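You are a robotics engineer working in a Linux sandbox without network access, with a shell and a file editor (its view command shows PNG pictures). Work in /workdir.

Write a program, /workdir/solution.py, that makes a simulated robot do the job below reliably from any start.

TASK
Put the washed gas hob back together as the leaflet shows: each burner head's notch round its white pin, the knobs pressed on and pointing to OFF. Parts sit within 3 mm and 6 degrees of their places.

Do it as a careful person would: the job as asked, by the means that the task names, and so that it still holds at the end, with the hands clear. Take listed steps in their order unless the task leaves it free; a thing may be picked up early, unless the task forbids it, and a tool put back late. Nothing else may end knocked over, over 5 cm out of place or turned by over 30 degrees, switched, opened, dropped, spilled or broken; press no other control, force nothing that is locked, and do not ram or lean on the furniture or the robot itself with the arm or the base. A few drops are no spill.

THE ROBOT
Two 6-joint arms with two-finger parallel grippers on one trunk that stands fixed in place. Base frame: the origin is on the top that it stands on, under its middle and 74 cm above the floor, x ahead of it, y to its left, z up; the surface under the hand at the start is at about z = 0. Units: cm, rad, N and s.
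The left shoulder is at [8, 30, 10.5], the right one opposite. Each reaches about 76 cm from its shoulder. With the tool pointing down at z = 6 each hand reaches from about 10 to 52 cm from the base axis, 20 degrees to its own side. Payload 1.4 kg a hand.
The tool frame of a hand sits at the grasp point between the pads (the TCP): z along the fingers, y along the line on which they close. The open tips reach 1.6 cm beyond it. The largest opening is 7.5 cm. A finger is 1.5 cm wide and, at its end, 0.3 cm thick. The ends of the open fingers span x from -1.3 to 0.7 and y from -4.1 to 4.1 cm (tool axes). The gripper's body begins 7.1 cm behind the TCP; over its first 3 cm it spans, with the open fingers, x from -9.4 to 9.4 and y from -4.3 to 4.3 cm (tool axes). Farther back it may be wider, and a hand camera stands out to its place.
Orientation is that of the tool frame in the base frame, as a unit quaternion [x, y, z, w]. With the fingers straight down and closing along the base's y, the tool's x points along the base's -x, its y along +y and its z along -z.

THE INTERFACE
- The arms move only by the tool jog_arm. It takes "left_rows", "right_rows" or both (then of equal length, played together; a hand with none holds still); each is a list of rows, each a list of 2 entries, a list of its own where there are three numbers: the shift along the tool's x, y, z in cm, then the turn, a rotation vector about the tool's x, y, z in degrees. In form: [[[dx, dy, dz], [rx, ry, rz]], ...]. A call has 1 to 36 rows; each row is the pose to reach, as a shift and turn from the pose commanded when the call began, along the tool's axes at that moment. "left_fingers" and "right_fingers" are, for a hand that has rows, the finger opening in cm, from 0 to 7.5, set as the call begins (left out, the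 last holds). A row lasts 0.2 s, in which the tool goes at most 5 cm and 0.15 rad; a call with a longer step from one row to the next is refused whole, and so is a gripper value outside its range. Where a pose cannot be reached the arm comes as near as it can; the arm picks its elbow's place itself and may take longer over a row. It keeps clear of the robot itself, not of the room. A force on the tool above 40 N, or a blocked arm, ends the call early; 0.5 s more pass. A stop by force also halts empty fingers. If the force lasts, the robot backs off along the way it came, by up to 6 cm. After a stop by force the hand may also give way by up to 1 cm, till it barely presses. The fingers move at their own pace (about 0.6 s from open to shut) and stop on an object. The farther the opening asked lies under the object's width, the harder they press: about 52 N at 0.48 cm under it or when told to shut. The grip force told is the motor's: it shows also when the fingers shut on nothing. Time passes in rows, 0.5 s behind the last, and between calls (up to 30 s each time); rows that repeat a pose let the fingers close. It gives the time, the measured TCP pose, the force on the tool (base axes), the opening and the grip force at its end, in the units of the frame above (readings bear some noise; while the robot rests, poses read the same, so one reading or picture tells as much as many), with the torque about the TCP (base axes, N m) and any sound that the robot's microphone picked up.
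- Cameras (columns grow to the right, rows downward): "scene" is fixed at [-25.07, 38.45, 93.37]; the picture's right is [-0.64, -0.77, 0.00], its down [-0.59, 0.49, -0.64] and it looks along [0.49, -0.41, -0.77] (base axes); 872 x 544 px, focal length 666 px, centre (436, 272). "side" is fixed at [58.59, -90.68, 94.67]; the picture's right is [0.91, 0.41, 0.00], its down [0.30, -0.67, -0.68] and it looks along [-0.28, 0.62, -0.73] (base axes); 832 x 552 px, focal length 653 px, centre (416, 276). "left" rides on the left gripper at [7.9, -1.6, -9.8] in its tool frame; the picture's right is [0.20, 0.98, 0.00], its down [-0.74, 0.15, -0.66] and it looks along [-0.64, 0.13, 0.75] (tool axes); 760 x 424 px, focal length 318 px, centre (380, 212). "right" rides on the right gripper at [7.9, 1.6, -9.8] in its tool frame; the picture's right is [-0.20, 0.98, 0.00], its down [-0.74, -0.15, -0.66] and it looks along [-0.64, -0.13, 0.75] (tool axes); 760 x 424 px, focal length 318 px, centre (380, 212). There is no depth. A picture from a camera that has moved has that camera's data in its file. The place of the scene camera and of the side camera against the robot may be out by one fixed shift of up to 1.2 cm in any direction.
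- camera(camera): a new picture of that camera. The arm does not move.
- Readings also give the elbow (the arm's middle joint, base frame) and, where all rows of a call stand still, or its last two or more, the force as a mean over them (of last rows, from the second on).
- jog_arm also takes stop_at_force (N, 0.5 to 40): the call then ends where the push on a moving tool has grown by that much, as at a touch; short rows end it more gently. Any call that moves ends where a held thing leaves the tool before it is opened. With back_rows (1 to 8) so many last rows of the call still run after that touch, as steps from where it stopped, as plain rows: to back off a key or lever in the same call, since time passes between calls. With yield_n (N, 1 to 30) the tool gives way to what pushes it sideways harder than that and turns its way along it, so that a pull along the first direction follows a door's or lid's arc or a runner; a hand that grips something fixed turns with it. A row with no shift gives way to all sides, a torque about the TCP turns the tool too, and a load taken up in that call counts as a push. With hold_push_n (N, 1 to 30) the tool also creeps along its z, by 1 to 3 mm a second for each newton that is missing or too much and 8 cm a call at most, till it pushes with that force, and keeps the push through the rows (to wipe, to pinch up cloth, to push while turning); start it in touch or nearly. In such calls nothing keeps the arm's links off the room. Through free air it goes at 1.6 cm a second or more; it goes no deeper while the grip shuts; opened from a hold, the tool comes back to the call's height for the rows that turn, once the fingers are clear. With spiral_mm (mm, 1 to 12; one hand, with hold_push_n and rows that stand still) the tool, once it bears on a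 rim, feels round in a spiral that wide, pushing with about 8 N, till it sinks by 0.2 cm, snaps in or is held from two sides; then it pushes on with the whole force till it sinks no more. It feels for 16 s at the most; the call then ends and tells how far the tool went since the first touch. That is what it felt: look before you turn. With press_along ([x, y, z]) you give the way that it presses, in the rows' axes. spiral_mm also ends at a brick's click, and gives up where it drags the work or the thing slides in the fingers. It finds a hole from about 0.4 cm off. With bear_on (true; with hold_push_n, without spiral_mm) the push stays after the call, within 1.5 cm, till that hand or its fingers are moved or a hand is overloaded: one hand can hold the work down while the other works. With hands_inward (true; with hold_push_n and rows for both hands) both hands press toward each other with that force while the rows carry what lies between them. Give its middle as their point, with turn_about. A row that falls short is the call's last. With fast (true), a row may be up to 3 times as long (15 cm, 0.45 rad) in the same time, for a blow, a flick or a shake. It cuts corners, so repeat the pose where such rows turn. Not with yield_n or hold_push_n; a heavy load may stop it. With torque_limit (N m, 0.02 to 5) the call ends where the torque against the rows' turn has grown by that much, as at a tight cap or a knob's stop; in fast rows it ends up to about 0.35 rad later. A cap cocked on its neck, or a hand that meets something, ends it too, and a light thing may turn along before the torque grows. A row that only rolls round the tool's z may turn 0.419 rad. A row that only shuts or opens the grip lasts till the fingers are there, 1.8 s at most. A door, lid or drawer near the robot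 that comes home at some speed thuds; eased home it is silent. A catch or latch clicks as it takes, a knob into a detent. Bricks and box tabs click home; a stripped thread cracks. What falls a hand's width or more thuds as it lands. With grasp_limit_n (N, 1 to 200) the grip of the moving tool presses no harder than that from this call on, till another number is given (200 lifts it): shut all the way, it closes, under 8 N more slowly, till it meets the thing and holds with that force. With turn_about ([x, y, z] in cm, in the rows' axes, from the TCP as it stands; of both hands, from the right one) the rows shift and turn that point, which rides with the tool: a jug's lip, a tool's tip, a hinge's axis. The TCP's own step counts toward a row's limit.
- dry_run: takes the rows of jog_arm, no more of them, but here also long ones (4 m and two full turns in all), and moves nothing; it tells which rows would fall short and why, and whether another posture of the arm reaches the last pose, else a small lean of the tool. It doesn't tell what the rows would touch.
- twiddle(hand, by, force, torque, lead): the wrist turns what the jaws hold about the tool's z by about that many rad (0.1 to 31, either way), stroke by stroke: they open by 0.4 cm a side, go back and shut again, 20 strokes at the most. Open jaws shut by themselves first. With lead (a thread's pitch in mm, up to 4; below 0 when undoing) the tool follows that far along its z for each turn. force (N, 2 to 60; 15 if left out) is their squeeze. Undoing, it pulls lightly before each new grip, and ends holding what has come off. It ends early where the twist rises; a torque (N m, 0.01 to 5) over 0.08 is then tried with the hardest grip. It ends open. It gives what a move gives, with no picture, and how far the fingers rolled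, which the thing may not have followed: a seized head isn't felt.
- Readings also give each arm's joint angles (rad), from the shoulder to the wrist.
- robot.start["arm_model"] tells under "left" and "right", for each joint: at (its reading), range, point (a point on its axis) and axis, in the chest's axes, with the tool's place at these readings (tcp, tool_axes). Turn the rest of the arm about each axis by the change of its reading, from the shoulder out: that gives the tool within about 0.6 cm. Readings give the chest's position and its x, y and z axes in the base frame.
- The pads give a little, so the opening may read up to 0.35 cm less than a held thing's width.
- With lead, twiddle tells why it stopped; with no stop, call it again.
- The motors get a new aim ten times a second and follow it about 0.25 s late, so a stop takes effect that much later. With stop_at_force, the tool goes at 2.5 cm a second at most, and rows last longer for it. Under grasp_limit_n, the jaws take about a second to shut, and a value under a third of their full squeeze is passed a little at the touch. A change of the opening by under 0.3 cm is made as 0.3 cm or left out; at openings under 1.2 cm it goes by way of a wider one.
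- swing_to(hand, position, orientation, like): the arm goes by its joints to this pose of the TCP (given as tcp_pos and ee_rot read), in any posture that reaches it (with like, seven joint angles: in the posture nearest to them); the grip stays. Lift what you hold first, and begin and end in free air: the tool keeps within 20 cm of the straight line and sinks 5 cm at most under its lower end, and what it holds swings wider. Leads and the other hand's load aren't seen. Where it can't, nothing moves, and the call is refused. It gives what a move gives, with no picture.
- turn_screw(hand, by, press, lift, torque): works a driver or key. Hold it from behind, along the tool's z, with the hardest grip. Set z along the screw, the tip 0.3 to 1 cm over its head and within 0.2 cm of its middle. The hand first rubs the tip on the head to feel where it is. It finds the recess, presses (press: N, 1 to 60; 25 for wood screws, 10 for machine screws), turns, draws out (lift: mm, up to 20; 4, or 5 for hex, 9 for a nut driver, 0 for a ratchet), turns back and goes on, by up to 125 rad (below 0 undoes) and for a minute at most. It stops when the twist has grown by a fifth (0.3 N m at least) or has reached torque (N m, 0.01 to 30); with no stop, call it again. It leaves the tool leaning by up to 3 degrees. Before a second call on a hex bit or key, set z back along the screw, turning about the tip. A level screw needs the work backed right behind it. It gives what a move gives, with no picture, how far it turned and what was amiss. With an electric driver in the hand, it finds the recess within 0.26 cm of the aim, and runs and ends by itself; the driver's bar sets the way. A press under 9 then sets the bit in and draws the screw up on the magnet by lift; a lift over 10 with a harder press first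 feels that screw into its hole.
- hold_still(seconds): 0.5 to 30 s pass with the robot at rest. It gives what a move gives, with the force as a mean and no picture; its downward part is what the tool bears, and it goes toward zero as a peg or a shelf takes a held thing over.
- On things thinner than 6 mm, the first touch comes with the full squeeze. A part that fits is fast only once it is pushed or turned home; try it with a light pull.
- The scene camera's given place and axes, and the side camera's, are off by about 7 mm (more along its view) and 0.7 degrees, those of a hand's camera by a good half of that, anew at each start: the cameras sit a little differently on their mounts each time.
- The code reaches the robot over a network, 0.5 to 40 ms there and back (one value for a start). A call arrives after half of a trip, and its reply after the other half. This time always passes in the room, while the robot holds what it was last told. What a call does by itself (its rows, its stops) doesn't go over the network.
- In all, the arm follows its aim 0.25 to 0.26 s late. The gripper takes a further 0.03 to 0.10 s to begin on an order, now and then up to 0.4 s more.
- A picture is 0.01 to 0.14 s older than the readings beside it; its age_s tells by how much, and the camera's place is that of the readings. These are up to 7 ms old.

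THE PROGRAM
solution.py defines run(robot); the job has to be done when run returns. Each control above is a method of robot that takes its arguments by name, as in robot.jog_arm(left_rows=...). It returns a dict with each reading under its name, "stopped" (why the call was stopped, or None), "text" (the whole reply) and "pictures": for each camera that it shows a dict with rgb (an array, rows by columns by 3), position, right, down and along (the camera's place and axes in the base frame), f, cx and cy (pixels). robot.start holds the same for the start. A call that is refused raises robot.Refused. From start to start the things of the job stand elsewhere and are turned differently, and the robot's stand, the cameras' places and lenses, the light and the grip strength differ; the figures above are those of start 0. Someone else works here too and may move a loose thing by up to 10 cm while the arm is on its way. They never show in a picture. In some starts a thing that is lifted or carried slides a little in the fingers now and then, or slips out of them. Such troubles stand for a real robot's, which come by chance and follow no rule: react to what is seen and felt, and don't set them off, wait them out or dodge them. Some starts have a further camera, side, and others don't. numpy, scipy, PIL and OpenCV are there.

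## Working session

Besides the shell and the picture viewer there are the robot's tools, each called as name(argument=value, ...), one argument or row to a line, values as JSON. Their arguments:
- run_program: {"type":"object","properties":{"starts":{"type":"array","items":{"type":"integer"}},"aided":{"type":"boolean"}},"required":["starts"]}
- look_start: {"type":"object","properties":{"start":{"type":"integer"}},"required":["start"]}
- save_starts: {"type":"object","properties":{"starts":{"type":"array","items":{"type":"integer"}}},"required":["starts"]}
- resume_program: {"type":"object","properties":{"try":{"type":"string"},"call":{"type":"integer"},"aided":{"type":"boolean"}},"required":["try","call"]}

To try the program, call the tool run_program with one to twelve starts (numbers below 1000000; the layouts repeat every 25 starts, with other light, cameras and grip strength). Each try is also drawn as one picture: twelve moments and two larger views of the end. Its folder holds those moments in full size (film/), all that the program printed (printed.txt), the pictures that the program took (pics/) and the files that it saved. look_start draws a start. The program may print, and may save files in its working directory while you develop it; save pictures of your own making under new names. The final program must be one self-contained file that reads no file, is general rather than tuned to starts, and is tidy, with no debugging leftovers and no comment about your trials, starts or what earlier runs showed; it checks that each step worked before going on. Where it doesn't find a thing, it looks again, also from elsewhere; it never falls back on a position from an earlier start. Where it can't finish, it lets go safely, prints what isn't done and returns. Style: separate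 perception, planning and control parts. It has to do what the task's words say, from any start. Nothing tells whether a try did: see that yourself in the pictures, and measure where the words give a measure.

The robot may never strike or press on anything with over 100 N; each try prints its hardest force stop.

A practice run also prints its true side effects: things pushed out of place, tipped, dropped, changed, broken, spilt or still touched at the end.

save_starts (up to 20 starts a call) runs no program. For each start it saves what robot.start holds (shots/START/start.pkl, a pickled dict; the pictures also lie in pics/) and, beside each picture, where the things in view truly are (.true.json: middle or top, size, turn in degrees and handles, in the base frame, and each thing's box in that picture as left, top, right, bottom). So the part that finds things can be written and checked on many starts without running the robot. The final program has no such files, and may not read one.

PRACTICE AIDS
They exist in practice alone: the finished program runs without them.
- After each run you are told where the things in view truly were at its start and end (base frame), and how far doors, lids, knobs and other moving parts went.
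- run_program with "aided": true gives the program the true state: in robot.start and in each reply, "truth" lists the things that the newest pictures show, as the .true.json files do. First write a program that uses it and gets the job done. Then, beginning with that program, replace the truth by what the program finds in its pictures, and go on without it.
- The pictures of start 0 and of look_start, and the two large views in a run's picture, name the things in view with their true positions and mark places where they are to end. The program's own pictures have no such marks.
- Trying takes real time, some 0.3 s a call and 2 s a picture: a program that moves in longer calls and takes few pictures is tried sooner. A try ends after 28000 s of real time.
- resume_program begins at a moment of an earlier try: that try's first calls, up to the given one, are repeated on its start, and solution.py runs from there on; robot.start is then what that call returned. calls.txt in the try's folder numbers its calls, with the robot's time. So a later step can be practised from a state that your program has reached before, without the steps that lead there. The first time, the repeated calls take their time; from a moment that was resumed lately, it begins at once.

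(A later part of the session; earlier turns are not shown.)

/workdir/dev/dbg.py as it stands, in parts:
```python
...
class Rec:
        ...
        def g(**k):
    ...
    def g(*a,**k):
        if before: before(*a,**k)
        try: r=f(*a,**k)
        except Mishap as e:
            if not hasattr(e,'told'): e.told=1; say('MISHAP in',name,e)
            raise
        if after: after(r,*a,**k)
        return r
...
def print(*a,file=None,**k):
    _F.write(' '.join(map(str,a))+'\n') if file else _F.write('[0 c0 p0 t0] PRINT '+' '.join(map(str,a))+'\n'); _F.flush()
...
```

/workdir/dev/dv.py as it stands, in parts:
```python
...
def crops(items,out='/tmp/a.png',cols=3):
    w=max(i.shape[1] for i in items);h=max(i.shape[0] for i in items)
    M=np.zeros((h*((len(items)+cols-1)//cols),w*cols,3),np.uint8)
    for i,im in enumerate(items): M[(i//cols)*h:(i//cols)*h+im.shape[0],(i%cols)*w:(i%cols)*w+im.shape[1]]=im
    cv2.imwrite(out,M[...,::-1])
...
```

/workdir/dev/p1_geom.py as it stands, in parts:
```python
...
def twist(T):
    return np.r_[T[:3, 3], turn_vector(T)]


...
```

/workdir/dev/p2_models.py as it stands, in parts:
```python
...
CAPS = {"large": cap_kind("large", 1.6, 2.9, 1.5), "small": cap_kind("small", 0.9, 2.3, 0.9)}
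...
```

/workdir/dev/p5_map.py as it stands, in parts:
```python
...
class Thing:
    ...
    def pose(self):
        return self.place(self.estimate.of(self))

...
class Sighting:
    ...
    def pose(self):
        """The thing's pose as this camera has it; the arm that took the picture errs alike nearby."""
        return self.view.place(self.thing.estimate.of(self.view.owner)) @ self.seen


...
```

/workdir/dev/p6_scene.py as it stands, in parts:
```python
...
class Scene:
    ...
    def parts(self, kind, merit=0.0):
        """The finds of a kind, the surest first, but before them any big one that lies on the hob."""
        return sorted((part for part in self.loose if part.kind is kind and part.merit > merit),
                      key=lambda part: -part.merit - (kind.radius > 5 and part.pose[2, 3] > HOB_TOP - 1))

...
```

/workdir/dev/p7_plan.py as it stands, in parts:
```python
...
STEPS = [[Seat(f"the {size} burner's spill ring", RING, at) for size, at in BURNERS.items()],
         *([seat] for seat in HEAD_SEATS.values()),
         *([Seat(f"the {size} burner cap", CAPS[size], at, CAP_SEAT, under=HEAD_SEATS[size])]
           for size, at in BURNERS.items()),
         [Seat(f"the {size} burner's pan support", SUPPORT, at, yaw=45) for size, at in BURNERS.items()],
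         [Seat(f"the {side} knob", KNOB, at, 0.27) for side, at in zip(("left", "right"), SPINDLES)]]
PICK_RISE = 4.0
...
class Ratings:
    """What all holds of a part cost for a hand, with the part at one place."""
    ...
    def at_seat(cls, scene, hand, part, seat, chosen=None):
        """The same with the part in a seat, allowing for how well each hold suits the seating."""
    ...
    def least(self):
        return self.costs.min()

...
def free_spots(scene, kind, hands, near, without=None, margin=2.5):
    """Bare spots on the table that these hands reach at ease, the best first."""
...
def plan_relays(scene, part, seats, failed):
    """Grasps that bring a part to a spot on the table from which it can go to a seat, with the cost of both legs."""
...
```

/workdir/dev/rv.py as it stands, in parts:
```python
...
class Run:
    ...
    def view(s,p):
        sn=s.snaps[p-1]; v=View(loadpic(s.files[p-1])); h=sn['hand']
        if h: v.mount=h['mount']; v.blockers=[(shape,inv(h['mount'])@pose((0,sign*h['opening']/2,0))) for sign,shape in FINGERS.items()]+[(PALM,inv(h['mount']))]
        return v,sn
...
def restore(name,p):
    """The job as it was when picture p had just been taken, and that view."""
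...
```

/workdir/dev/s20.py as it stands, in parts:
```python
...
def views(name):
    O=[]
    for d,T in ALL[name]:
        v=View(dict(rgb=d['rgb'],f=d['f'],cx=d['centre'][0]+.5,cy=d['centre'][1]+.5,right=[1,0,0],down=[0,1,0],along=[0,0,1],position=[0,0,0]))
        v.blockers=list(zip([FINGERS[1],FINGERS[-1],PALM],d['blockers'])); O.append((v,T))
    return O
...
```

run_program(
  starts=[157,160,179,186,190,184,181,187],
  aided=true,
)

```text
start 157: the program ran to its end; ended at 801 s after 407 calls; force stops 0; side effects: none; picture: runs/036_start157/film.png
truly, at the start (base frame, cm): spill ring middle [36.7, 2.9, 0.9], turned 83.0 degrees; large burner head middle [22.7, -16.3, 1.3], turned -167.0 degrees; large burner cap middle [24.3, -51.8, 0.8], turned 157.0 degrees; pan support middle [32.6, 21.5, 3.1], turned -3.0 degrees; spill ring middle [40.8, -52.9, 0.9], turned -92.0 degrees; small burner head middle [1.6, -51.4, 1.3], turned 61.0 degrees; small burner cap middle [22.7, -4.7, 0.8], turned -75.0 degrees; pan support middle [30.5, -72.2, 3.1], turned 6.0 degrees; hob knob middle [6.5, 14.4, 1.5], turned 32.0 degrees; hob knob middle [24.2, -33.6, 1.5], turned -15.0 degrees; new spray plate middle [39.5, 45.5, 0.8], turned -90.0 degrees; hob leaflet middle [63.4, -28.3, 13.3], turned -86.0 degrees; spray head leaflet middle [56.4, 60.5, 13.3], turned -90.0 degrees
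truly, at the end (base frame, cm): spill ring middle [42.1, -35.6, 5.9], turned 5.0 degrees; large burner head middle [42.0, -16.5, 7.5], turned -90.0 degrees; large burner cap middle [42.0, -16.5, 8.9], turned -143.0 degrees; pan support middle [41.9, -16.6, 8.1], turned -1.0 degrees; spill ring middle [41.9, -16.6, 5.9], turned -44.0 degrees; small burner head middle [42.1, -35.6, 7.5], turned -91.0 degrees; small burner cap middle [42.1, -35.5, 8.9], turned 175.0 degrees; pan support middle [42.1, -35.6, 8.1], turned 0.0 degrees; hob knob middle [29.7, -20.0, 6.7], turned -91.0 degrees; hob knob middle [29.7, -32.0, 6.7], turned -90.0 degrees

start 160: the program ran to its end; ended at 815 s after 407 calls; force stops 0; side effects: none; picture: runs/036_start160/film.png
truly, at the start (base frame, cm): spill ring middle [39.5, 3.9, 0.9], turned -113.0 degrees; large burner head middle [15.8, -8.0, 1.3], turned -168.0 degrees; large burner cap middle [14.3, -20.3, 0.8], turned -13.0 degrees; pan support middle [22.0, 25.6, 3.1], turned 66.0 degrees; spill ring middle [40.3, -47.6, 0.9], turned -64.0 degrees; small burner head middle [22.6, -40.2, 1.3], turned 156.0 degrees; small burner cap middle [25.6, 1.3, 0.8], turned -125.0 degrees; pan support middle [40.4, -66.4, 3.1], turned 171.0 degrees; hob knob middle [21.9, -26.9, 1.5], turned -114.0 degrees; hob knob middle [14.4, -45.8, 1.5], turned 88.0 degrees; new spray plate middle [39.5, 50.5, 0.8], turned -90.0 degrees; limescaled spray plate middle [28.5, 50.5, 0.8], turned -90.0 degrees; bearing ring middle [28.5, -81.0, 0.5], turned -90.0 degrees; clamping knob middle [18.5, 51.5, 0.9], turned -90.0 degrees; bearing ring middle [28.5, -88.5, 0.5], turned -90.0 degrees; thumb nut middle [36.5,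 -85.0, 0.9], turned -90.0 degrees
truly, at the end (base frame, cm): spill ring middle [41.9, -11.5, 5.9], turned -141.0 degrees; large burner head middle [42.0, -11.6, 7.5], turned -90.0 degrees; large burner cap middle [42.0, -11.6, 8.9], turned 118.0 degrees; pan support middle [42.1, -11.6, 8.1], turned 0.0 degrees; spill ring middle [41.9, -30.4, 5.9], turned -40.0 degrees; small burner head middle [42.0, -30.4, 7.5], turned -90.0 degrees; small burner cap middle [42.0, -30.4, 8.9], turned -7.0 degrees; pan support middle [42.0, -30.5, 8.1], turned -179.0 degrees; hob knob middle [29.7, -15.0, 6.7], turned -90.0 degrees; hob knob middle [29.7, -27.0, 6.7], turned -90.0 degrees; clamping knob middle [18.5, 51.5, 0.9], turned -90.0 degrees; limescaled spray plate middle [28.5, 50.5, 0.8], turned -90.0 degrees; new spray plate middle [39.5, 50.5, 0.8], turned -90.0 degrees

start 179: the program ran to its end; ended at 1010 s after 549 calls; force stops 0; side effects: none; picture: runs/036_start179/film.png
truly, at the start (base frame, cm): spill ring middle [35.5, 67.3, 0.9], turned 8.0 degrees; large burner head middle [17.6, 64.6, 1.3], turned -39.0 degrees; large burner cap middle [21.0, 6.0, 0.8], turned 146.0 degrees; pan support middle [31.3, 85.7, 3.1], turned 86.0 degrees; spill ring middle [38.6, 7.3, 0.9], turned 116.0 degrees; small burner head middle [15.5, -4.7, 1.3], turned -154.0 degrees; small burner cap middle [0.6, 70.8, 0.8], turned 80.0 degrees; pan support middle [46.3, -12.1, 3.1], turned -138.0 degrees; hob knob middle [15.4, 74.3, 1.5], turned -22.0 degrees; hob knob middle [15.1, 25.2, 1.5], turned -36.0 degrees; end plug middle [39.1, -32.8, 1.0], turned -115.0 degrees; end plug middle [39.1, -25.7, 1.0], turned -65.0 degrees; thumb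 nut middle [31.5, -30.0, 0.9], turned -90.0 degrees; hob leaflet middle [58.1, 39.0, 13.3], turned -91.0 degrees; bearing ring middle [23.5, -26.0, 0.5], turned -90.0 degrees; bearing ring middle [23.5, -33.5, 0.5], turned -90.0 degrees
truly, at the end (base frame, cm): spill ring middle [37.1, 24.5, 5.9], turned -17.0 degrees; large burner head middle [37.0, 43.6, 7.5], turned -89.0 degrees; large burner cap middle [37.0, 43.6, 8.9], turned -37.0 degrees; pan support middle [37.0, 43.6, 8.1], turned 90.0 degrees; spill ring middle [37.0, 43.5, 5.9], turned -175.0 degrees; small burner head middle [37.1, 24.5, 7.5], turned -89.0 degrees; small burner cap middle [37.1, 24.4, 8.9], turned -40.0 degrees; pan support middle [37.1, 24.5, 8.1], turned -180.0 degrees; hob knob middle [24.7, 28.0, 6.7], turned -90.0 degrees; hob knob middle [24.7, 40.0, 6.7], turned -90.0 degrees; bearing ring middle [23.5, -33.5, 0.5], turned -90.0 degrees; bearing ring middle [23.5, -26.0, 0.5], turned -90.0 degrees; thumb nut middle [31.5, -30.0, 0.9], turned -90.0 degrees; wash arm middle [22.0, -60.0, 1.2], turned -90.0 degrees; end plug middle [39.1, -32.8, 1.0], turned -115.0 degrees; end plug middle [39.1, -25.7, 1.0], turned -65.0 degrees

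start 186: the program ran to its end; ended at 893 s after 467 calls; force stops 0; side effects: none; picture: runs/036_start186/film.png
truly, at the start (base frame, cm): spill ring middle [42.8, 65.3, 0.9], turned 168.0 degrees; large burner head middle [27.7, 68.7, 1.3], turned -45.0 degrees; large burner cap middle [22.6, 35.5, 0.8], turned 119.0 degrees; pan support middle [38.2, 85.7, 3.1], turned -66.0 degrees; spill ring middle [36.9, 11.5, 0.9], turned -163.0 degrees; small burner head middle [16.6, 21.1, 1.3], turned 45.0 degrees; small burner cap middle [19.0, 69.0, 0.8], turned -98.0 degrees; pan support middle [37.5, -9.2, 3.1], turned -90.0 degrees; hob knob middle [18.9, 44.9, 1.5], turned -47.0 degrees; hob knob middle [16.6, 54.7, 1.5], turned -167.0 degrees; end plug middle [44.1, -27.8, 1.0], turned -115.0 degrees; thumb nut middle [36.5, -25.0, 0.9], turned -90.0 degrees; end plug middle [44.1, -20.7, 1.0], turned -65.0 degrees; bearing ring middle [28.5, -28.5, 0.5], turned -90.0 degrees; bearing ring middle [28.5, -21.0, 0.5], turned -90.0 degrees; hob leaflet middle [64.3, 37.5, 13.3], turned -89.0 degrees
truly, at the end (base frame, cm): spill ring middle [42.0, 29.6, 5.9], turned 99.0 degrees; large burner head middle [42.1, 48.5, 7.5], turned -89.0 degrees; large burner cap middle [42.1, 48.6, 8.9], turned 170.0 degrees; pan support middle [42.0, 48.5, 8.1], turned -90.0 degrees; spill ring middle [42.0, 48.5, 5.9], turned -131.0 degrees; small burner head middle [42.0, 29.6, 7.5], turned -90.0 degrees; small burner cap middle [42.0, 29.5, 8.9], turned -168.0 degrees; pan support middle [42.1, 29.5, 8.1], turned -90.0 degrees; hob knob middle [29.7, 33.0, 6.7], turned -90.0 degrees; hob knob middle [29.7, 45.0, 6.7], turned -90.0 degrees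; bearing ring middle [28.5, -28.5, 0.5], turned -90.0 degrees; wash arm middle [27.0, -55.0, 1.2], turned -90.0 degrees; bearing ring middle [28.5, -21.0, 0.5], turned -90.0 degrees; thumb nut middle [36.5, -25.0, 0.9], turned -90.0 degrees; end plug middle [44.1, -27.8, 1.0], turned -115.0 degrees; end plug middle [44.1, -20.7, 1.0], turned -65.0 degrees

start 190: the program ran to its end; ended at 751 s after 392 calls; force stops 0; side effects: none; picture: runs/036_start190/film.png
truly, at the start (base frame, cm): spill ring middle [54.8, 6.1, 0.9], turned -58.0 degrees; large burner head middle [34.8, 15.3, 1.3], turned -45.0 degrees; large burner cap middle [7.9, -60.8, 0.8], turned 147.0 degrees; pan support middle [50.3, 29.7, 3.1], turned 158.0 degrees; spill ring middle [37.0, -51.2, 0.9], turned 36.0 degrees; small burner head middle [21.9, -52.7, 1.3], turned 99.0 degrees; small burner cap middle [15.1, 0.5, 0.8], turned -42.0 degrees; pan support middle [36.8, -69.0, 3.1], turned -9.0 degrees; hob knob middle [15.8, -15.9, 1.5], turned -128.0 degrees; hob knob middle [21.8, -34.1, 1.5], turned -34.0 degrees; hob leaflet middle [61.5, -31.0, 13.3], turned -91.0 degrees; new spray plate middle [39.5, 50.5, 0.8], turned -90.0 degrees; limescaled spray plate middle [28.5, 50.5, 0.8], turned -90.0 degrees; clamping knob middle [18.5, 51.5, 0.9], turned -90.0 degrees; spray head leaflet middle [56.4, 65.5, 13.3], turned -90.0 degrees
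truly, at the end (base frame, cm): spill ring middle [42.0, -11.4, 5.9], turned -86.0 degrees; large burner head middle [41.9, -11.4, 7.5], turned -91.0 degrees; large burner cap middle [41.9, -11.5, 8.9], turned -93.0 degrees; pan support middle [42.0, -11.4, 8.1], turned 90.0 degrees; spill ring middle [42.0, -30.5, 5.9], turned 63.0 degrees; small burner head middle [42.0, -30.6, 7.5], turned -92.0 degrees; small burner cap middle [42.1, -30.6, 8.9], turned -112.0 degrees; pan support middle [42.0, -30.5, 8.1], turned 1.0 degrees; hob knob middle [29.7, -15.0, 6.7], turned -90.0 degrees; hob knob middle [29.7, -27.0, 6.7], turned -90.0 degrees; limescaled spray plate middle [28.5, 50.5, 0.8], turned -90.0 degrees; new spray plate middle [39.5, 50.5, 0.8], turned -90.0 degrees

start 184: the program ran to its end; ended at 1505 s after 836 calls; force stops 0; side effects: none; picture: runs/036_start184/film.png
truly, at the start (base frame, cm): spill ring middle [16.6, 9.8, 0.9], turned 163.0 degrees; large burner head middle [6.5, -14.7, 1.3], turned -36.0 degrees; large burner cap middle [24.1, -30.4, 0.8], turned -48.0 degrees; pan support middle [-13.1, 13.6, 3.1], turned -164.0 degrees; spill ring middle [53.4, -27.3, 0.9], turned 60.0 degrees; small burner head middle [54.2, -53.6, 1.3], turned -34.0 degrees; small burner cap middle [22.8, 26.7, 0.8], turned 121.0 degrees; pan support middle [69.7, -35.6, 3.1], turned 42.0 degrees; hob knob middle [10.8, -7.6, 1.5], turned -44.0 degrees; hob knob middle [33.2, -31.7, 1.5], turned 138.0 degrees; hob leaflet middle [54.1, 5.0, 13.3], turned -47.0 degrees; bearing ring middle [70.4, -58.3, 0.5], turned -45.0 degrees
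truly, at the end (base frame, cm): spill ring middle [44.1, -13.1, 5.9], turned 121.0 degrees; large burner head middle [30.7, 0.3, 7.5], turned -46.0 degrees; large burner cap middle [30.7, 0.2, 8.9], turned 47.0 degrees; pan support middle [-13.1, 13.6, 3.1], turned -164.0 degrees; spill ring middle [30.7, 0.2, 5.9], turned 119.0 degrees; small burner head middle [44.2, -13.0, 7.5], turned -44.0 degrees; small burner cap middle [22.8, 26.7, 0.8], turned 121.0 degrees; pan support middle [69.7, -35.6, 3.1], turned 42.0 degrees; hob knob middle [10.8, -7.6, 1.5], turned -44.0 degrees; hob knob middle [33.2, -31.7, 1.5], turned 138.0 degrees; new spray plate middle [-14.8, 42.4, 0.8], turned -45.0 degrees; spray head leaflet middle [-13.5, 65.0, 13.3], turned -45.0 degrees; limescaled spray plate middle [-22.6, 34.6, 0.8], turned -45.0 degrees

start 181: the program ran to its end; ended at 654 s after 355 calls; force stops 0; side effects: none; picture: runs/036_start181/film.png
truly, at the start (base frame, cm): spill ring middle [35.0, 4.7, 0.9], turned 164.0 degrees; large burner head middle [21.6, -19.9, 1.3], turned 85.0 degrees; large burner cap middle [20.9, -61.1, 0.8], turned -86.0 degrees; pan support middle [30.4, 26.4, 3.1], turned 56.0 degrees; spill ring middle [38.1, -47.2, 0.9], turned 179.0 degrees; small burner head middle [21.2, -47.2, 1.3], turned -53.0 degrees; small burner cap middle [18.9, 9.2, 0.8], turned 116.0 degrees; pan support middle [45.2, -65.4, 3.1], turned 18.0 degrees; hob knob middle [11.1, -10.1, 1.5], turned 5.0 degrees; hob knob middle [13.6, -54.9, 1.5], turned -155.0 degrees; new spray plate middle [39.5, 50.5, 0.8], turned -90.0 degrees; limescaled spray plate middle [28.5, 50.5, 0.8], turned -90.0 degrees; bearing ring middle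 [28.5, -81.0, 0.5], turned -90.0 degrees; bearing ring middle [28.5, -88.5, 0.5], turned -90.0 degrees; thumb nut middle [36.5, -85.0, 0.9], turned -90.0 degrees; spray head leaflet middle [56.4, 65.5, 13.3], turned -90.0 degrees
truly, at the end (base frame, cm): spill ring middle [42.0, -11.6, 5.9], turned 138.0 degrees; large burner head middle [41.9, -11.5, 7.5], turned -89.0 degrees; large burner cap middle [41.8, -11.5, 8.9], turned 14.0 degrees; pan support middle [42.0, -11.7, 8.1], turned 0.0 degrees; spill ring middle [41.9, -30.6, 5.9], turned -165.0 degrees; small burner head middle [41.9, -30.5, 7.5], turned -89.0 degrees; small burner cap middle [41.9, -30.6, 8.9], turned 46.0 degrees; pan support middle [42.0, -30.6, 8.1], turned 1.0 degrees; hob knob middle [29.7, -27.0, 6.7], turned -90.0 degrees; hob knob middle [29.7, -15.0, 6.7], turned -90.0 degrees; clamping knob middle [18.5, 51.5, 0.9], turned -90.0 degrees; limescaled spray plate middle [28.5, 50.5, 0.8], turned -90.0 degrees; new spray plate middle [39.5, 50.5, 0.8], turned -90.0 degrees; spray guard middle [18.5, 79.0, 1.3], turned -90.0 degrees

start 187: the program ran to its end; ended at 669 s after 366 calls; force stops 0; side effects: none; picture: runs/036_start187/film.png
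truly, at the start (base frame, cm): spill ring middle [34.5, 4.9, 0.9], turned -93.0 degrees; large burner head middle [20.1, 26.4, 1.3], turned -50.0 degrees; large burner cap middle [14.7, -8.6, 0.8], turned 89.0 degrees; pan support middle [37.8, 26.6, 3.1], turned -93.0 degrees; spill ring middle [54.6, -46.7, 0.9], turned 168.0 degrees; small burner head middle [25.4, -54.7, 1.3], turned 12.0 degrees; small burner cap middle [21.8, 3.4, 0.8], turned -32.0 degrees; pan support middle [44.4, -66.9, 3.1], turned -168.0 degrees; hob knob middle [22.5, -36.4, 1.5], turned -63.0 degrees; hob knob middle [40.4, -46.5, 1.5], turned 119.0 degrees; new spray plate middle [39.5, 50.5, 0.8], turned -90.0 degrees; limescaled spray plate middle [28.5, 50.5, 0.8], turned -90.0 degrees; bearing ring middle [28.5, -81.0, 0.5], turned -90.0 degrees; bearing ring middle [28.5, -88.5, 0.5], turned -90.0 degrees; thumb nut middle [36.5, -85.0, 0.9], turned -90.0 degrees; spray head leaflet middle [56.4, 65.5, 13.3], turned -90.0 degrees
truly, at the end (base frame, cm): spill ring middle [41.9, -11.5, 5.9], turned -119.0 degrees; large burner head middle [41.9, -11.5, 7.5], turned -89.0 degrees; large burner cap middle [41.8, -11.5, 8.9], turned 78.0 degrees; pan support middle [42.0, -11.7, 8.1], turned -90.0 degrees; spill ring middle [42.0, -30.4, 5.9], turned -144.0 degrees; small burner head middle [42.1, -30.5, 7.5], turned -91.0 degrees; small burner cap middle [42.1, -30.5, 8.9], turned -93.0 degrees; pan support middle [42.1, -30.4, 8.1], turned -180.0 degrees; hob knob middle [29.7, -15.0, 6.7], turned -90.0 degrees; hob knob middle [29.7, -27.0, 6.7], turned -90.0 degrees; clamping knob middle [18.5, 51.5, 0.9], turned -90.0 degrees; limescaled spray plate middle [28.5, 50.5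, 0.8], turned -90.0 degrees; new spray plate middle [39.5, 50.5, 0.8], turned -90.0 degrees
```

```bash
cd /workdir/dev; ./sm 036 | cut -c1-170 | head -48; W=170 ./tr 036_start184 '===|MISHAP|comb|pick|watch|NO PATH|CONFIRMED|head turn|inspect' 0 2000 | awk '/serve the large burner cap/{f=1} f' | head -70
```

```text
start157 t 801 ok 10  r15.+ r15.+ r30.+ r10.+ r15.+ r15.+ r25.+ r35...+ r30.+ r25v. r5.+
start160 t 815 ok 10  r10.+ r20.+ r20.+ r10.+ r10.+ r15! r5.+ l35...+ r25..+ r15.+ r0.+
      [c204 p61 t362] MISHAP in play the right arm was stopped (stopped in row 5 (right hand): the held thing left the tool; the command
start179 t 1010 ok 10  l15.+ l10..+ l10.+ l10.+ l10! l0..+ l15.+ l35..+! l35..! l20...! l10..+ l5v. l5.+ l10.+
      [c172 p51 t291] MISHAP in play the left arm was stopped (stopped in row 8 (left hand): the held thing left the tool; the commanded
      [c309 p93 t546] MISHAP in watch the pan support isn't where it was
      [c362 p109 t657] MISHAP in confirm the small burner's pan support doesn't sit right
      [c409 p124 t743] MISHAP in confirm the small burner's pan support doesn't sit right
start181 t 654 ok 10  r10.+ r15.+ r10.+ r10.+ r20.+ r15.+ l35..+ r30.+ r5.+ r10.+
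start184 t 1505 ok 5  r15.+ r20.+ r10.+ r30.+ r15.+!!!!!!!!!!!!!!!!!!!!!!!!!
      [c246 p77 t452] MISHAP in fetch there is no way to bring the small burner cap to its place
      [c256 p82 t469] MISHAP in fetch there is no way to bring the small burner cap to its place
      [c281 p90 t514] MISHAP in fetch there is no way to bring the small burner cap to its place
      [c291 p95 t531] MISHAP in fetch there is no way to bring the small burner cap to its place
      [c316 p103 t576] MISHAP in fetch there is no way to bring the small burner cap to its place
      [c341 p111 t622] MISHAP in fetch there is no way to bring the small burner cap to its place
      [c366 p119 t666] MISHAP in fetch there is no way to bring the small burner cap to its place
      [c391 p127 t711] MISHAP in fetch there is no way to bring the small burner cap to its place
      [c416 p135 t756] MISHAP in fetch there is no way to bring the small burner cap to its place
      [c441 p143 t800] MISHAP in fetch there is no way to bring the small burner cap to its place
      [c466 p151 t846] MISHAP in fetch there is no way to bring the small burner cap to its place
      [c491 p159 t891] MISHAP in fetch there is no way to bring the small burner cap to its place
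      [c516 p167 t934] MISHAP in fetch there is no way to bring the small burner cap to its place
      [c541 p175 t977] MISHAP in fetch there is no way to bring the small burner cap to its place
      [c566 p183 t1020] MISHAP in fetch there is no way to bring the small burner cap to its place
      [c591 p191 t1065] MISHAP in fetch there is no way to bring the small burner cap to its place
      [c616 p199 t1109] MISHAP in fetch there is no way to bring the small burner cap to its place
      [c641 p207 t1153] MISHAP in fetch there is no way to bring the small burner cap to its place
      [c666 p215 t1199] MISHAP in fetch there is no way to bring the small burner cap to its place
      [c691 p223 t1243] MISHAP in fetch there is no way to bring the small burner cap to its place
      [c716 p231 t1285] MISHAP in fetch there is no way to bring the small burner cap to its place
      [c741 p239 t1329] MISHAP in fetch there is no way to bring the small burner cap to its place
      [c766 p247 t1373] MISHAP in fetch there is no way to bring the small burner cap to its place
      [c791 p255 t1418] MISHAP in fetch there is no way to bring the small burner cap to its place
      [c816 p263 t1462] MISHAP in fetch there is no way to bring the small burner cap to its place
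          if s.t>CAP: raise RuntimeError('cap')
      RuntimeError: cap
start186 t 893 ok 10  l20.+ l15.+ l25.+ l15! l59 r26 l15.+ l25.+ l20.+ l25.+ l40..+ l5.+ l0v. l10.+
      [c145 p42 t236] MISHAP in play the left arm was stopped (stopped in row 5 (left hand): the held thing left the tool; the commanded
start187 t 669 ok 10  r20.+ r15.+ r40.+ r10.+ r15.+ r15.+ l30.+ r25.+ r20.+ r10.+
start190 t 751 ok 10  r10.+ l30.+ r30.+ r10.+ r20.+ r15.+ r25..+ l30.+ r5! r15.+ r10.+
      [c331 p95 t616] MISHAP in pick the knob has moved
[469 c188 p57 t342] === serve the large burner cap rss 370 cpu 108
[472 c191 p58 t346]   watch large burner cap sc 0.88 n 84 sur 0.6 dbt 3.08 (24.91 -30.74 0.07 | 0.1 0.1 -0.0) in tool (-0.05 -0.86 9.18 | 
[473 c191 p58 t346] pick right cost 1.0 lean 15 at [-0.01  0.    2.02] open 7.5
[475 c194 p59 t349]   watch large burner cap sc 0.93 n 85 sur 0.6 dbt 0.19 (24.95 -30.66 0.03 | 0.0 0.1 -0.0) in tool (1.52 0.03 6.02 | -5
[478 c197 p60 t355]   watch large burner cap sc 0.93 n 85 sur 0.3 dbt 0.16 (24.95 -30.72 0.01 | -0.0 0.1 -0.0) in tool (0.43 -0.08 1.91 | -
[530 c216 p65 t391]   inspect (-0.09 0.01 0.10 | 0.1 -1.0 0.0)
[530 c216 p65 t391] CONFIRMED the large burner cap (-0.03 0.00 0.00 | -0.0 -0.0 0.0)
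[536 c217 p66 t391]   head turn -1.4 [('l', -46.0), ('s', -44.0)]
[536 c217 p66 t391] === serve the small burner cap rss 370 cpu 122
[545 c220 p67 t400] comb scene psu(72,-35)0.69 psu(-11,14)0.77 sca(23,28)0.64 kkn(65,-8)0.55 kkn(11,-8)0.83 kkn(34,-32)0.81
[556 c221 p68 t400] comb side psu(72,-35)0.69 psu(-11,14)0.77 kkn(65,-8)0.55 kkn(11,-8)0.83 kkn(34,-32)0.81 sca(23,28)0.64
[571 c224 p69 t413] comb right psu(72,-35)0.69 psu(-11,14)0.77 kkn(65,-8)0.55 kkn(11,-8)0.83 kkn(34,-32)0.81 sca(23,28)0.64
[575 c227 p70 t418] comb right psu(72,-35)0.69 psu(-11,14)0.77 kkn(65,-8)0.55 kkn(11,-8)0.83 kkn(34,-32)0.81 sca(23,28)0.64
[578 c230 p71 t421] comb right psu(72,-35)0.69 psu(-11,14)0.77 kkn(65,-8)0.55 kkn(11,-8)0.83 kkn(34,-32)0.81 sca(24,27)0.80
[622 c244 p75 t452]   watch small burner cap sc 0.95 n 88 sur 0.4 dbt 3.06 (23.67 26.65 0.00 | 0.1 0.0 -0.0) in tool (2.17 -0.10 9.98 | 2
[624 c246 p77 t452] MISHAP in fetch there is no way to bring the small burner cap to its place
[625 c247 p77 t454] === serve the small burner cap rss 397 cpu 151
[630 c250 p78 t456] comb scene psu(72,-35)0.69 psu(-11,14)0.77 kkn(65,-8)0.55 kkn(11,-8)0.83 kkn(34,-32)0.81 sca(24,27)0.50
[641 c251 p79 t456] comb side psu(72,-35)0.69 psu(-11,14)0.77 kkn(65,-8)0.55 kkn(11,-8)0.83 kkn(34,-32)0.81 sca(23,28)0.68
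[654 c254 p80 t469]   watch small burner cap sc 0.95 n 88 sur 0.1 dbt 3.06 (23.67 26.59 0.00 | 0.0 -0.0 -0.1) in tool (-0.08 -1.24 9.77 | 
[657 c256 p82 t469] MISHAP in fetch there is no way to bring the small burner cap to its place
[658 c257 p82 t472] === serve the small burner cap rss 397 cpu 162
[666 c260 p83 t473] comb scene psu(72,-35)0.69 psu(-11,14)0.77 kkn(65,-8)0.55 kkn(11,-8)0.83 kkn(34,-32)0.81 sca(24,27)0.50
[678 c261 p84 t473] comb side psu(72,-35)0.69 psu(-11,14)0.77 kkn(65,-8)0.55 kkn(11,-8)0.83 kkn(34,-32)0.81 sca(23,28)0.62
[702 c265 p85 t490] comb left psu(72,-35)0.69 psu(-11,14)0.77 kkn(65,-8)0.55 kkn(11,-8)0.83 kkn(34,-32)0.81 sca(23,28)0.62
[710 c271 p86 t501] comb right psu(72,-35)0.69 psu(-11,14)0.77 kkn(65,-8)0.55 kkn(11,-8)0.83 kkn(34,-32)0.81 sca(23,28)0.62
[715 c274 p87 t506] comb right psu(72,-35)0.69 psu(-11,14)0.77 kkn(65,-8)0.55 kkn(11,-8)0.83 kkn(34,-32)0.81 sca(24,27)0.88
[721 c279 p88 t514]   watch small burner cap sc 0.95 n 88 sur 0.3 dbt 3.05 (23.69 26.60 -0.01 | 0.1 0.0 -0.0) in tool (-0.12 -0.32 9.84 | 
[724 c281 p90 t514] MISHAP in fetch there is no way to bring the small burner cap to its place
[725 c282 p90 t516] === serve the small burner cap rss 399 cpu 179
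[729 c285 p91 t518] comb scene psu(72,-35)0.69 psu(-11,14)0.77 kkn(65,-8)0.55 kkn(11,-8)0.83 kkn(34,-32)0.81 sca(24,27)0.50
[742 c286 p92 t518] comb side psu(72,-35)0.69 psu(-11,14)0.77 kkn(65,-8)0.55 kkn(11,-8)0.83 kkn(34,-32)0.81 sca(23,28)0.66
[754 c289 p93 t531]   watch small burner cap sc 0.95 n 88 sur 0.1 dbt 3.05 (23.67 26.65 -0.02 | 0.0 0.0 -0.1) in tool (0.01 -1.12 9.97 | 2
[757 c291 p95 t531] MISHAP in fetch there is no way to bring the small burner cap to its place
[758 c292 p95 t533] === serve the small burner cap rss 399 cpu 190
[763 c295 p96 t535] comb scene psu(72,-35)0.69 psu(-11,14)0.77 kkn(65,-8)0.55 kkn(11,-8)0.83 kkn(34,-32)0.81 sca(24,27)0.50
[776 c296 p97 t535] comb side psu(72,-35)0.69 psu(-11,14)0.77 kkn(65,-8)0.55 kkn(11,-8)0.83 kkn(34,-32)0.81 sca(23,28)0.60
[798 c300 p98 t553] comb left psu(72,-35)0.69 psu(-11,14)0.77 kkn(65,-8)0.55 kkn(11,-8)0.83 kkn(34,-32)0.81 sca(23,28)0.60
[808 c306 p99 t564] comb right psu(72,-35)0.69 psu(-11,14)0.77 kkn(65,-8)0.55 kkn(11,-8)0.83 kkn(34,-32)0.81 sca(23,28)0.60
[812 c309 p100 t569] comb right psu(72,-35)0.69 psu(-11,14)0.77 kkn(65,-8)0.55 kkn(11,-8)0.83 kkn(34,-32)0.81 sca(24,27)0.88
[817 c314 p101 t576]   watch small burner cap sc 0.95 n 88 sur 0.2 dbt 3.05 (23.70 26.67 0.01 | 0.0 -0.0 -0.0) in tool (-0.15 -0.39 9.82 | 
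[820 c316 p103 t576] MISHAP in fetch there is no way to bring the small burner cap to its place
[821 c317 p103 t579] === serve the small burner cap rss 402 cpu 208
[827 c320 p104 t581] comb scene psu(72,-35)0.69 psu(-11,14)0.77 kkn(65,-8)0.55 kkn(11,-8)0.83 kkn(34,-32)0.81 sca(24,27)0.50
[839 c321 p105 t581] comb side psu(72,-35)0.69 psu(-11,14)0.77 kkn(65,-8)0.55 kkn(11,-8)0.83 kkn(34,-32)0.81 sca(23,28)0.65
[852 c325 p106 t598] comb left psu(72,-35)0.69 psu(-11,14)0.77 kkn(65,-8)0.55 kkn(11,-8)0.83 kkn(34,-32)0.81 sca(23,28)0.65
[861 c331 p107 t610] comb right psu(72,-35)0.69 psu(-11,14)0.77 kkn(65,-8)0.55 kkn(11,-8)0.83 kkn(34,-32)0.81 sca(23,28)0.65
[865 c334 p108 t615] comb right psu(72,-35)0.69 psu(-11,14)0.77 kkn(65,-8)0.55 kkn(11,-8)0.83 kkn(34,-32)0.81 sca(24,27)0.88
[870 c339 p109 t622]   watch small burner cap sc 0.95 n 88 sur 0.2 dbt 3.05 (23.67 26.65 -0.02 | 0.1 -0.0 -0.0) in tool (-0.06 -0.30 9.74 | 
[873 c341 p111 t622] MISHAP in fetch there is no way to bring the small burner cap to its place
[874 c342 p111 t624] === serve the small burner cap rss 407 cpu 226
[877 c345 p112 t626] comb scene psu(72,-35)0.69 psu(-11,14)0.77 kkn(65,-8)0.55 kkn(11,-8)0.83 kkn(34,-32)0.81 sca(24,27)0.50
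[886 c346 p113 t626] comb side psu(72,-35)0.69 psu(-11,14)0.77 kkn(65,-8)0.55 kkn(11,-8)0.83 kkn(34,-32)0.81 sca(23,28)0.62
[898 c350 p114 t643] comb left psu(72,-35)0.69 psu(-11,14)0.77 kkn(65,-8)0.55 kkn(11,-8)0.83 kkn(34,-32)0.81 sca(23,28)0.62
[905 c356 p115 t653] comb right psu(72,-35)0.69 psu(-11,14)0.77 kkn(65,-8)0.55 kkn(11,-8)0.83 kkn(34,-32)0.81 sca(23,28)0.62
[909 c359 p116 t658] comb right psu(72,-35)0.69 psu(-11,14)0.77 kkn(65,-8)0.55 kkn(11,-8)0.83 kkn(34,-32)0.81 sca(24,27)0.88
[914 c364 p117 t666]   watch small burner cap sc 0.95 n 88 sur 0.2 dbt 3.05 (23.68 26.69 0.00 | 0.1 -0.1 -0.0) in tool (0.02 -0.39 9.71 | 2
[916 c366 p119 t666] MISHAP in fetch there is no way to bring the small burner cap to its place
[916 c367 p119 t668] === serve the small burner cap rss 407 cpu 241
[920 c370 p120 t670] comb scene psu(72,-35)0.69 psu(-11,14)0.77 kkn(65,-8)0.55 kkn(11,-8)0.83 kkn(34,-32)0.81 sca(24,27)0.50
[930 c371 p121 t670] comb side psu(72,-35)0.69 psu(-11,14)0.77 kkn(65,-8)0.55 kkn(11,-8)0.83 kkn(34,-32)0.81 sca(23,28)0.57
[946 c375 p122 t687] comb left psu(72,-35)0.69 psu(-11,14)0.77 kkn(65,-8)0.55 kkn(11,-8)0.83 kkn(34,-32)0.81 sca(23,28)0.57
[953 c381 p123 t698] comb right psu(72,-35)0.69 psu(-11,14)0.77 kkn(65,-8)0.55 kkn(11,-8)0.83 kkn(34,-32)0.81 sca(23,28)0.57
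[957 c384 p124 t703] comb right psu(72,-35)0.69 psu(-11,14)0.77 kkn(65,-8)0.55 kkn(11,-8)0.83 kkn(34,-32)0.81 sca(24,27)0.88
[962 c389 p125 t711]   watch small burner cap sc 0.95 n 88 sur 0.2 dbt 3.04 (23.71 26.70 0.00 | 0.1 -0.0 -0.0) in tool (-0.12 -0.25 9.80 | 
[964 c391 p127 t711] MISHAP in fetch there is no way to bring the small burner cap to its place
[965 c392 p127 t713] === serve the small burner cap rss 408 cpu 258
[968 c395 p128 t715] comb scene psu(72,-35)0.69 psu(-11,14)0.77 kkn(65,-8)0.55 kkn(11,-8)0.83 kkn(34,-32)0.81 sca(24,27)0.50
[976 c396 p129 t715] comb side psu(72,-35)0.69 psu(-11,14)0.77 kkn(65,-8)0.55 kkn(11,-8)0.83 kkn(34,-32)0.81 sca(23,28)0.61
[988 c400 p130 t732] comb left psu(72,-35)0.69 psu(-11,14)0.77 kkn(65,-8)0.55 kkn(11,-8)0.83 kkn(34,-32)0.81 sca(23,28)0.61
```

```bash
cd /workdir/dev; grep -n "leaflet\|\] hob " ../runs/036_start184/trace.txt | head -4; cat > s84.py <<'EOF'
from rv import *
j,v=restore('036_start184',77); sc=j.scene; part=sc.parts(CAPS['small'])[0]; seats=STEPS[4]
print('hob',twist(sc.hob.pose)[:3],'leaflet',sc.leaflet.solids[0].corners)
print([(p.kind.name,p.pose[:3,3],p.merit) for p in sc.loose])
for h in j.hands:
    a=Ratings(sc,h,part,part.pose,PICK_RISE); b=Ratings.at_seat(sc,h,part,seats[0])
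    print(h.side,'here',a.able.sum(),a.least(),'seat',b.able.sum(),b.least(),'both',(a.able&b.able).sum())
r=Run('036_start184')
for p in (76,77):
    jj,vv=restore('036_start184',p); sc.views.append(vv)
print('spots',list(free_spots(sc,part.kind,j.hands,part.pose[:3,3],part)))
print([(g.hand.side,g.goal[:2,3],c) for g,c in plan_relays(sc,part,seats,[])])
sc.is_bare=lambda *a: True
print('spots',list(free_spots(sc,part.kind,j.hands,part.pose[:3,3],part)))
print([(g.hand.side,g.goal[:2,3],c) for g,c in plan_relays(sc,part,seats,[])])
crops([r.view(76)[0].rgb.astype(np.uint8)],cols=1)
EOF
./py s84.py; grep -n "def leaflet_room" -A10 p2_models.py
```

```text
3:[42 c18 p6 t17] leaflet 0.00 [ 12.5 -35.   12.5  35. ]
6:[57 c19 p7 t17] leaflet 0.00 [ 12.5 -35.   12.5  35. ]
34:[116 c53 p18 t80] hob (35.71 -9.03 5.00 | 0.0 -0.0 45.1)
134:[380 c147 p44 t268] leaflet 0.00 [ 12.5 -35.   12.5  35. ]
hob [35.83 -8.98  5.  ] leaflet [[ 12.5 -35.   -5. ]
 [ 36.  -35.   -5. ]
 [ 36.  -35.   22. ]
 [ 29.  -35.   22. ]
 [ 12.5  35.   -5. ]
 [ 36.   35.   -5. ]
 [ 36.   35.   22. ]
 [ 29.   35.   22. ]]
[('pan support', array([ 72.34, -34.62,   0.  ]), np.float64(0.6941491621460703)), ('pan support', array([-11. ,  14.2,   0. ]), np.float64(0.7709166637333282)), ('knob', array([65.25, -7.83,  0.  ]), np.float64(0.5496725179122788)), ('knob', array([11.39, -7.77,  0.  ]), np.float64(0.8252476759931289)), ('knob', array([ 34.18, -32.01,   0.  ]), np.float64(0.80773937451522)), ('small burner cap', array([23.68, 26.63,  0.  ]), np.float64(0.9500154947030861))]
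left here 0 inf seat 2 4.676777873275986 both 0
right here 0 inf seat 30 0.5108438370438759 both 0
spots [array([14. ,  6. ,  0.5]), array([20. , 12. ,  0.5]), array([ 17. , -15. ,   0.5]), array([14. , 18. ,  0.5]), array([ 23. , -21. ,   0.5]), array([17. , 42. ,  0.5]), array([ 44. , -39. ,   0.5])]
[]
spots [array([14. ,  6. ,  0.5]), array([20. , 12. ,  0.5]), array([ 17. , -15. ,   0.5]), array([14. , 18. ,  0.5]), array([ 23. , -21. ,   0.5]), array([ 29. , -27. ,   0.5]), array([14. , 27. ,  0.5]), array([ 20. , -30. ,   0.5]), array([20. , 33. ,  0.5]), array([ 26. , -36. ,   0.5]), array([26. , 39. ,  0.5]), array([14. , 39. ,  0.5]), array([20. , 45. ,  0.5]), array([ 35. , -39. ,   0.5]), array([ 47. , -33. ,   0.5]), array([ 26. , -45. ,   0.5]), array([ 44. , -42. ,   0.5]), array([ 35. , -48. ,   0.5]), array([ 44. , -51. ,   0.5]), array([ 38. , -57. ,   0.5]), array([ 47. , -60. ,   0.5])]
[]
145:def leaflet_room(sides, x=14.3, y=0.0, yaw=0.0):
146-    """The room, in the hob's frame, that is left for a leaflet on its stand. `sides` is how far it reaches each way."""
147-    corners = [(u, side, z) for side in sides for u, z in ((-1.8, 0), (21.7, 0), (21.7, 27), (14.7, 27))]
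148-    return Block(apply(flat(x, y, -HOB_TOP, yaw), corners))
149-
150-
151-def finger_shape(sign):
152-    """One finger of a shut gripper, in the tool's frame."""
153-    shape = Shape(dark=True)
154-    levels = [np.array([(x, sign * y, z) for x in (back, front) for y in (inner, outer)])
155-              for z, back, front, inner, outer in FINGER_LEVELS]
```

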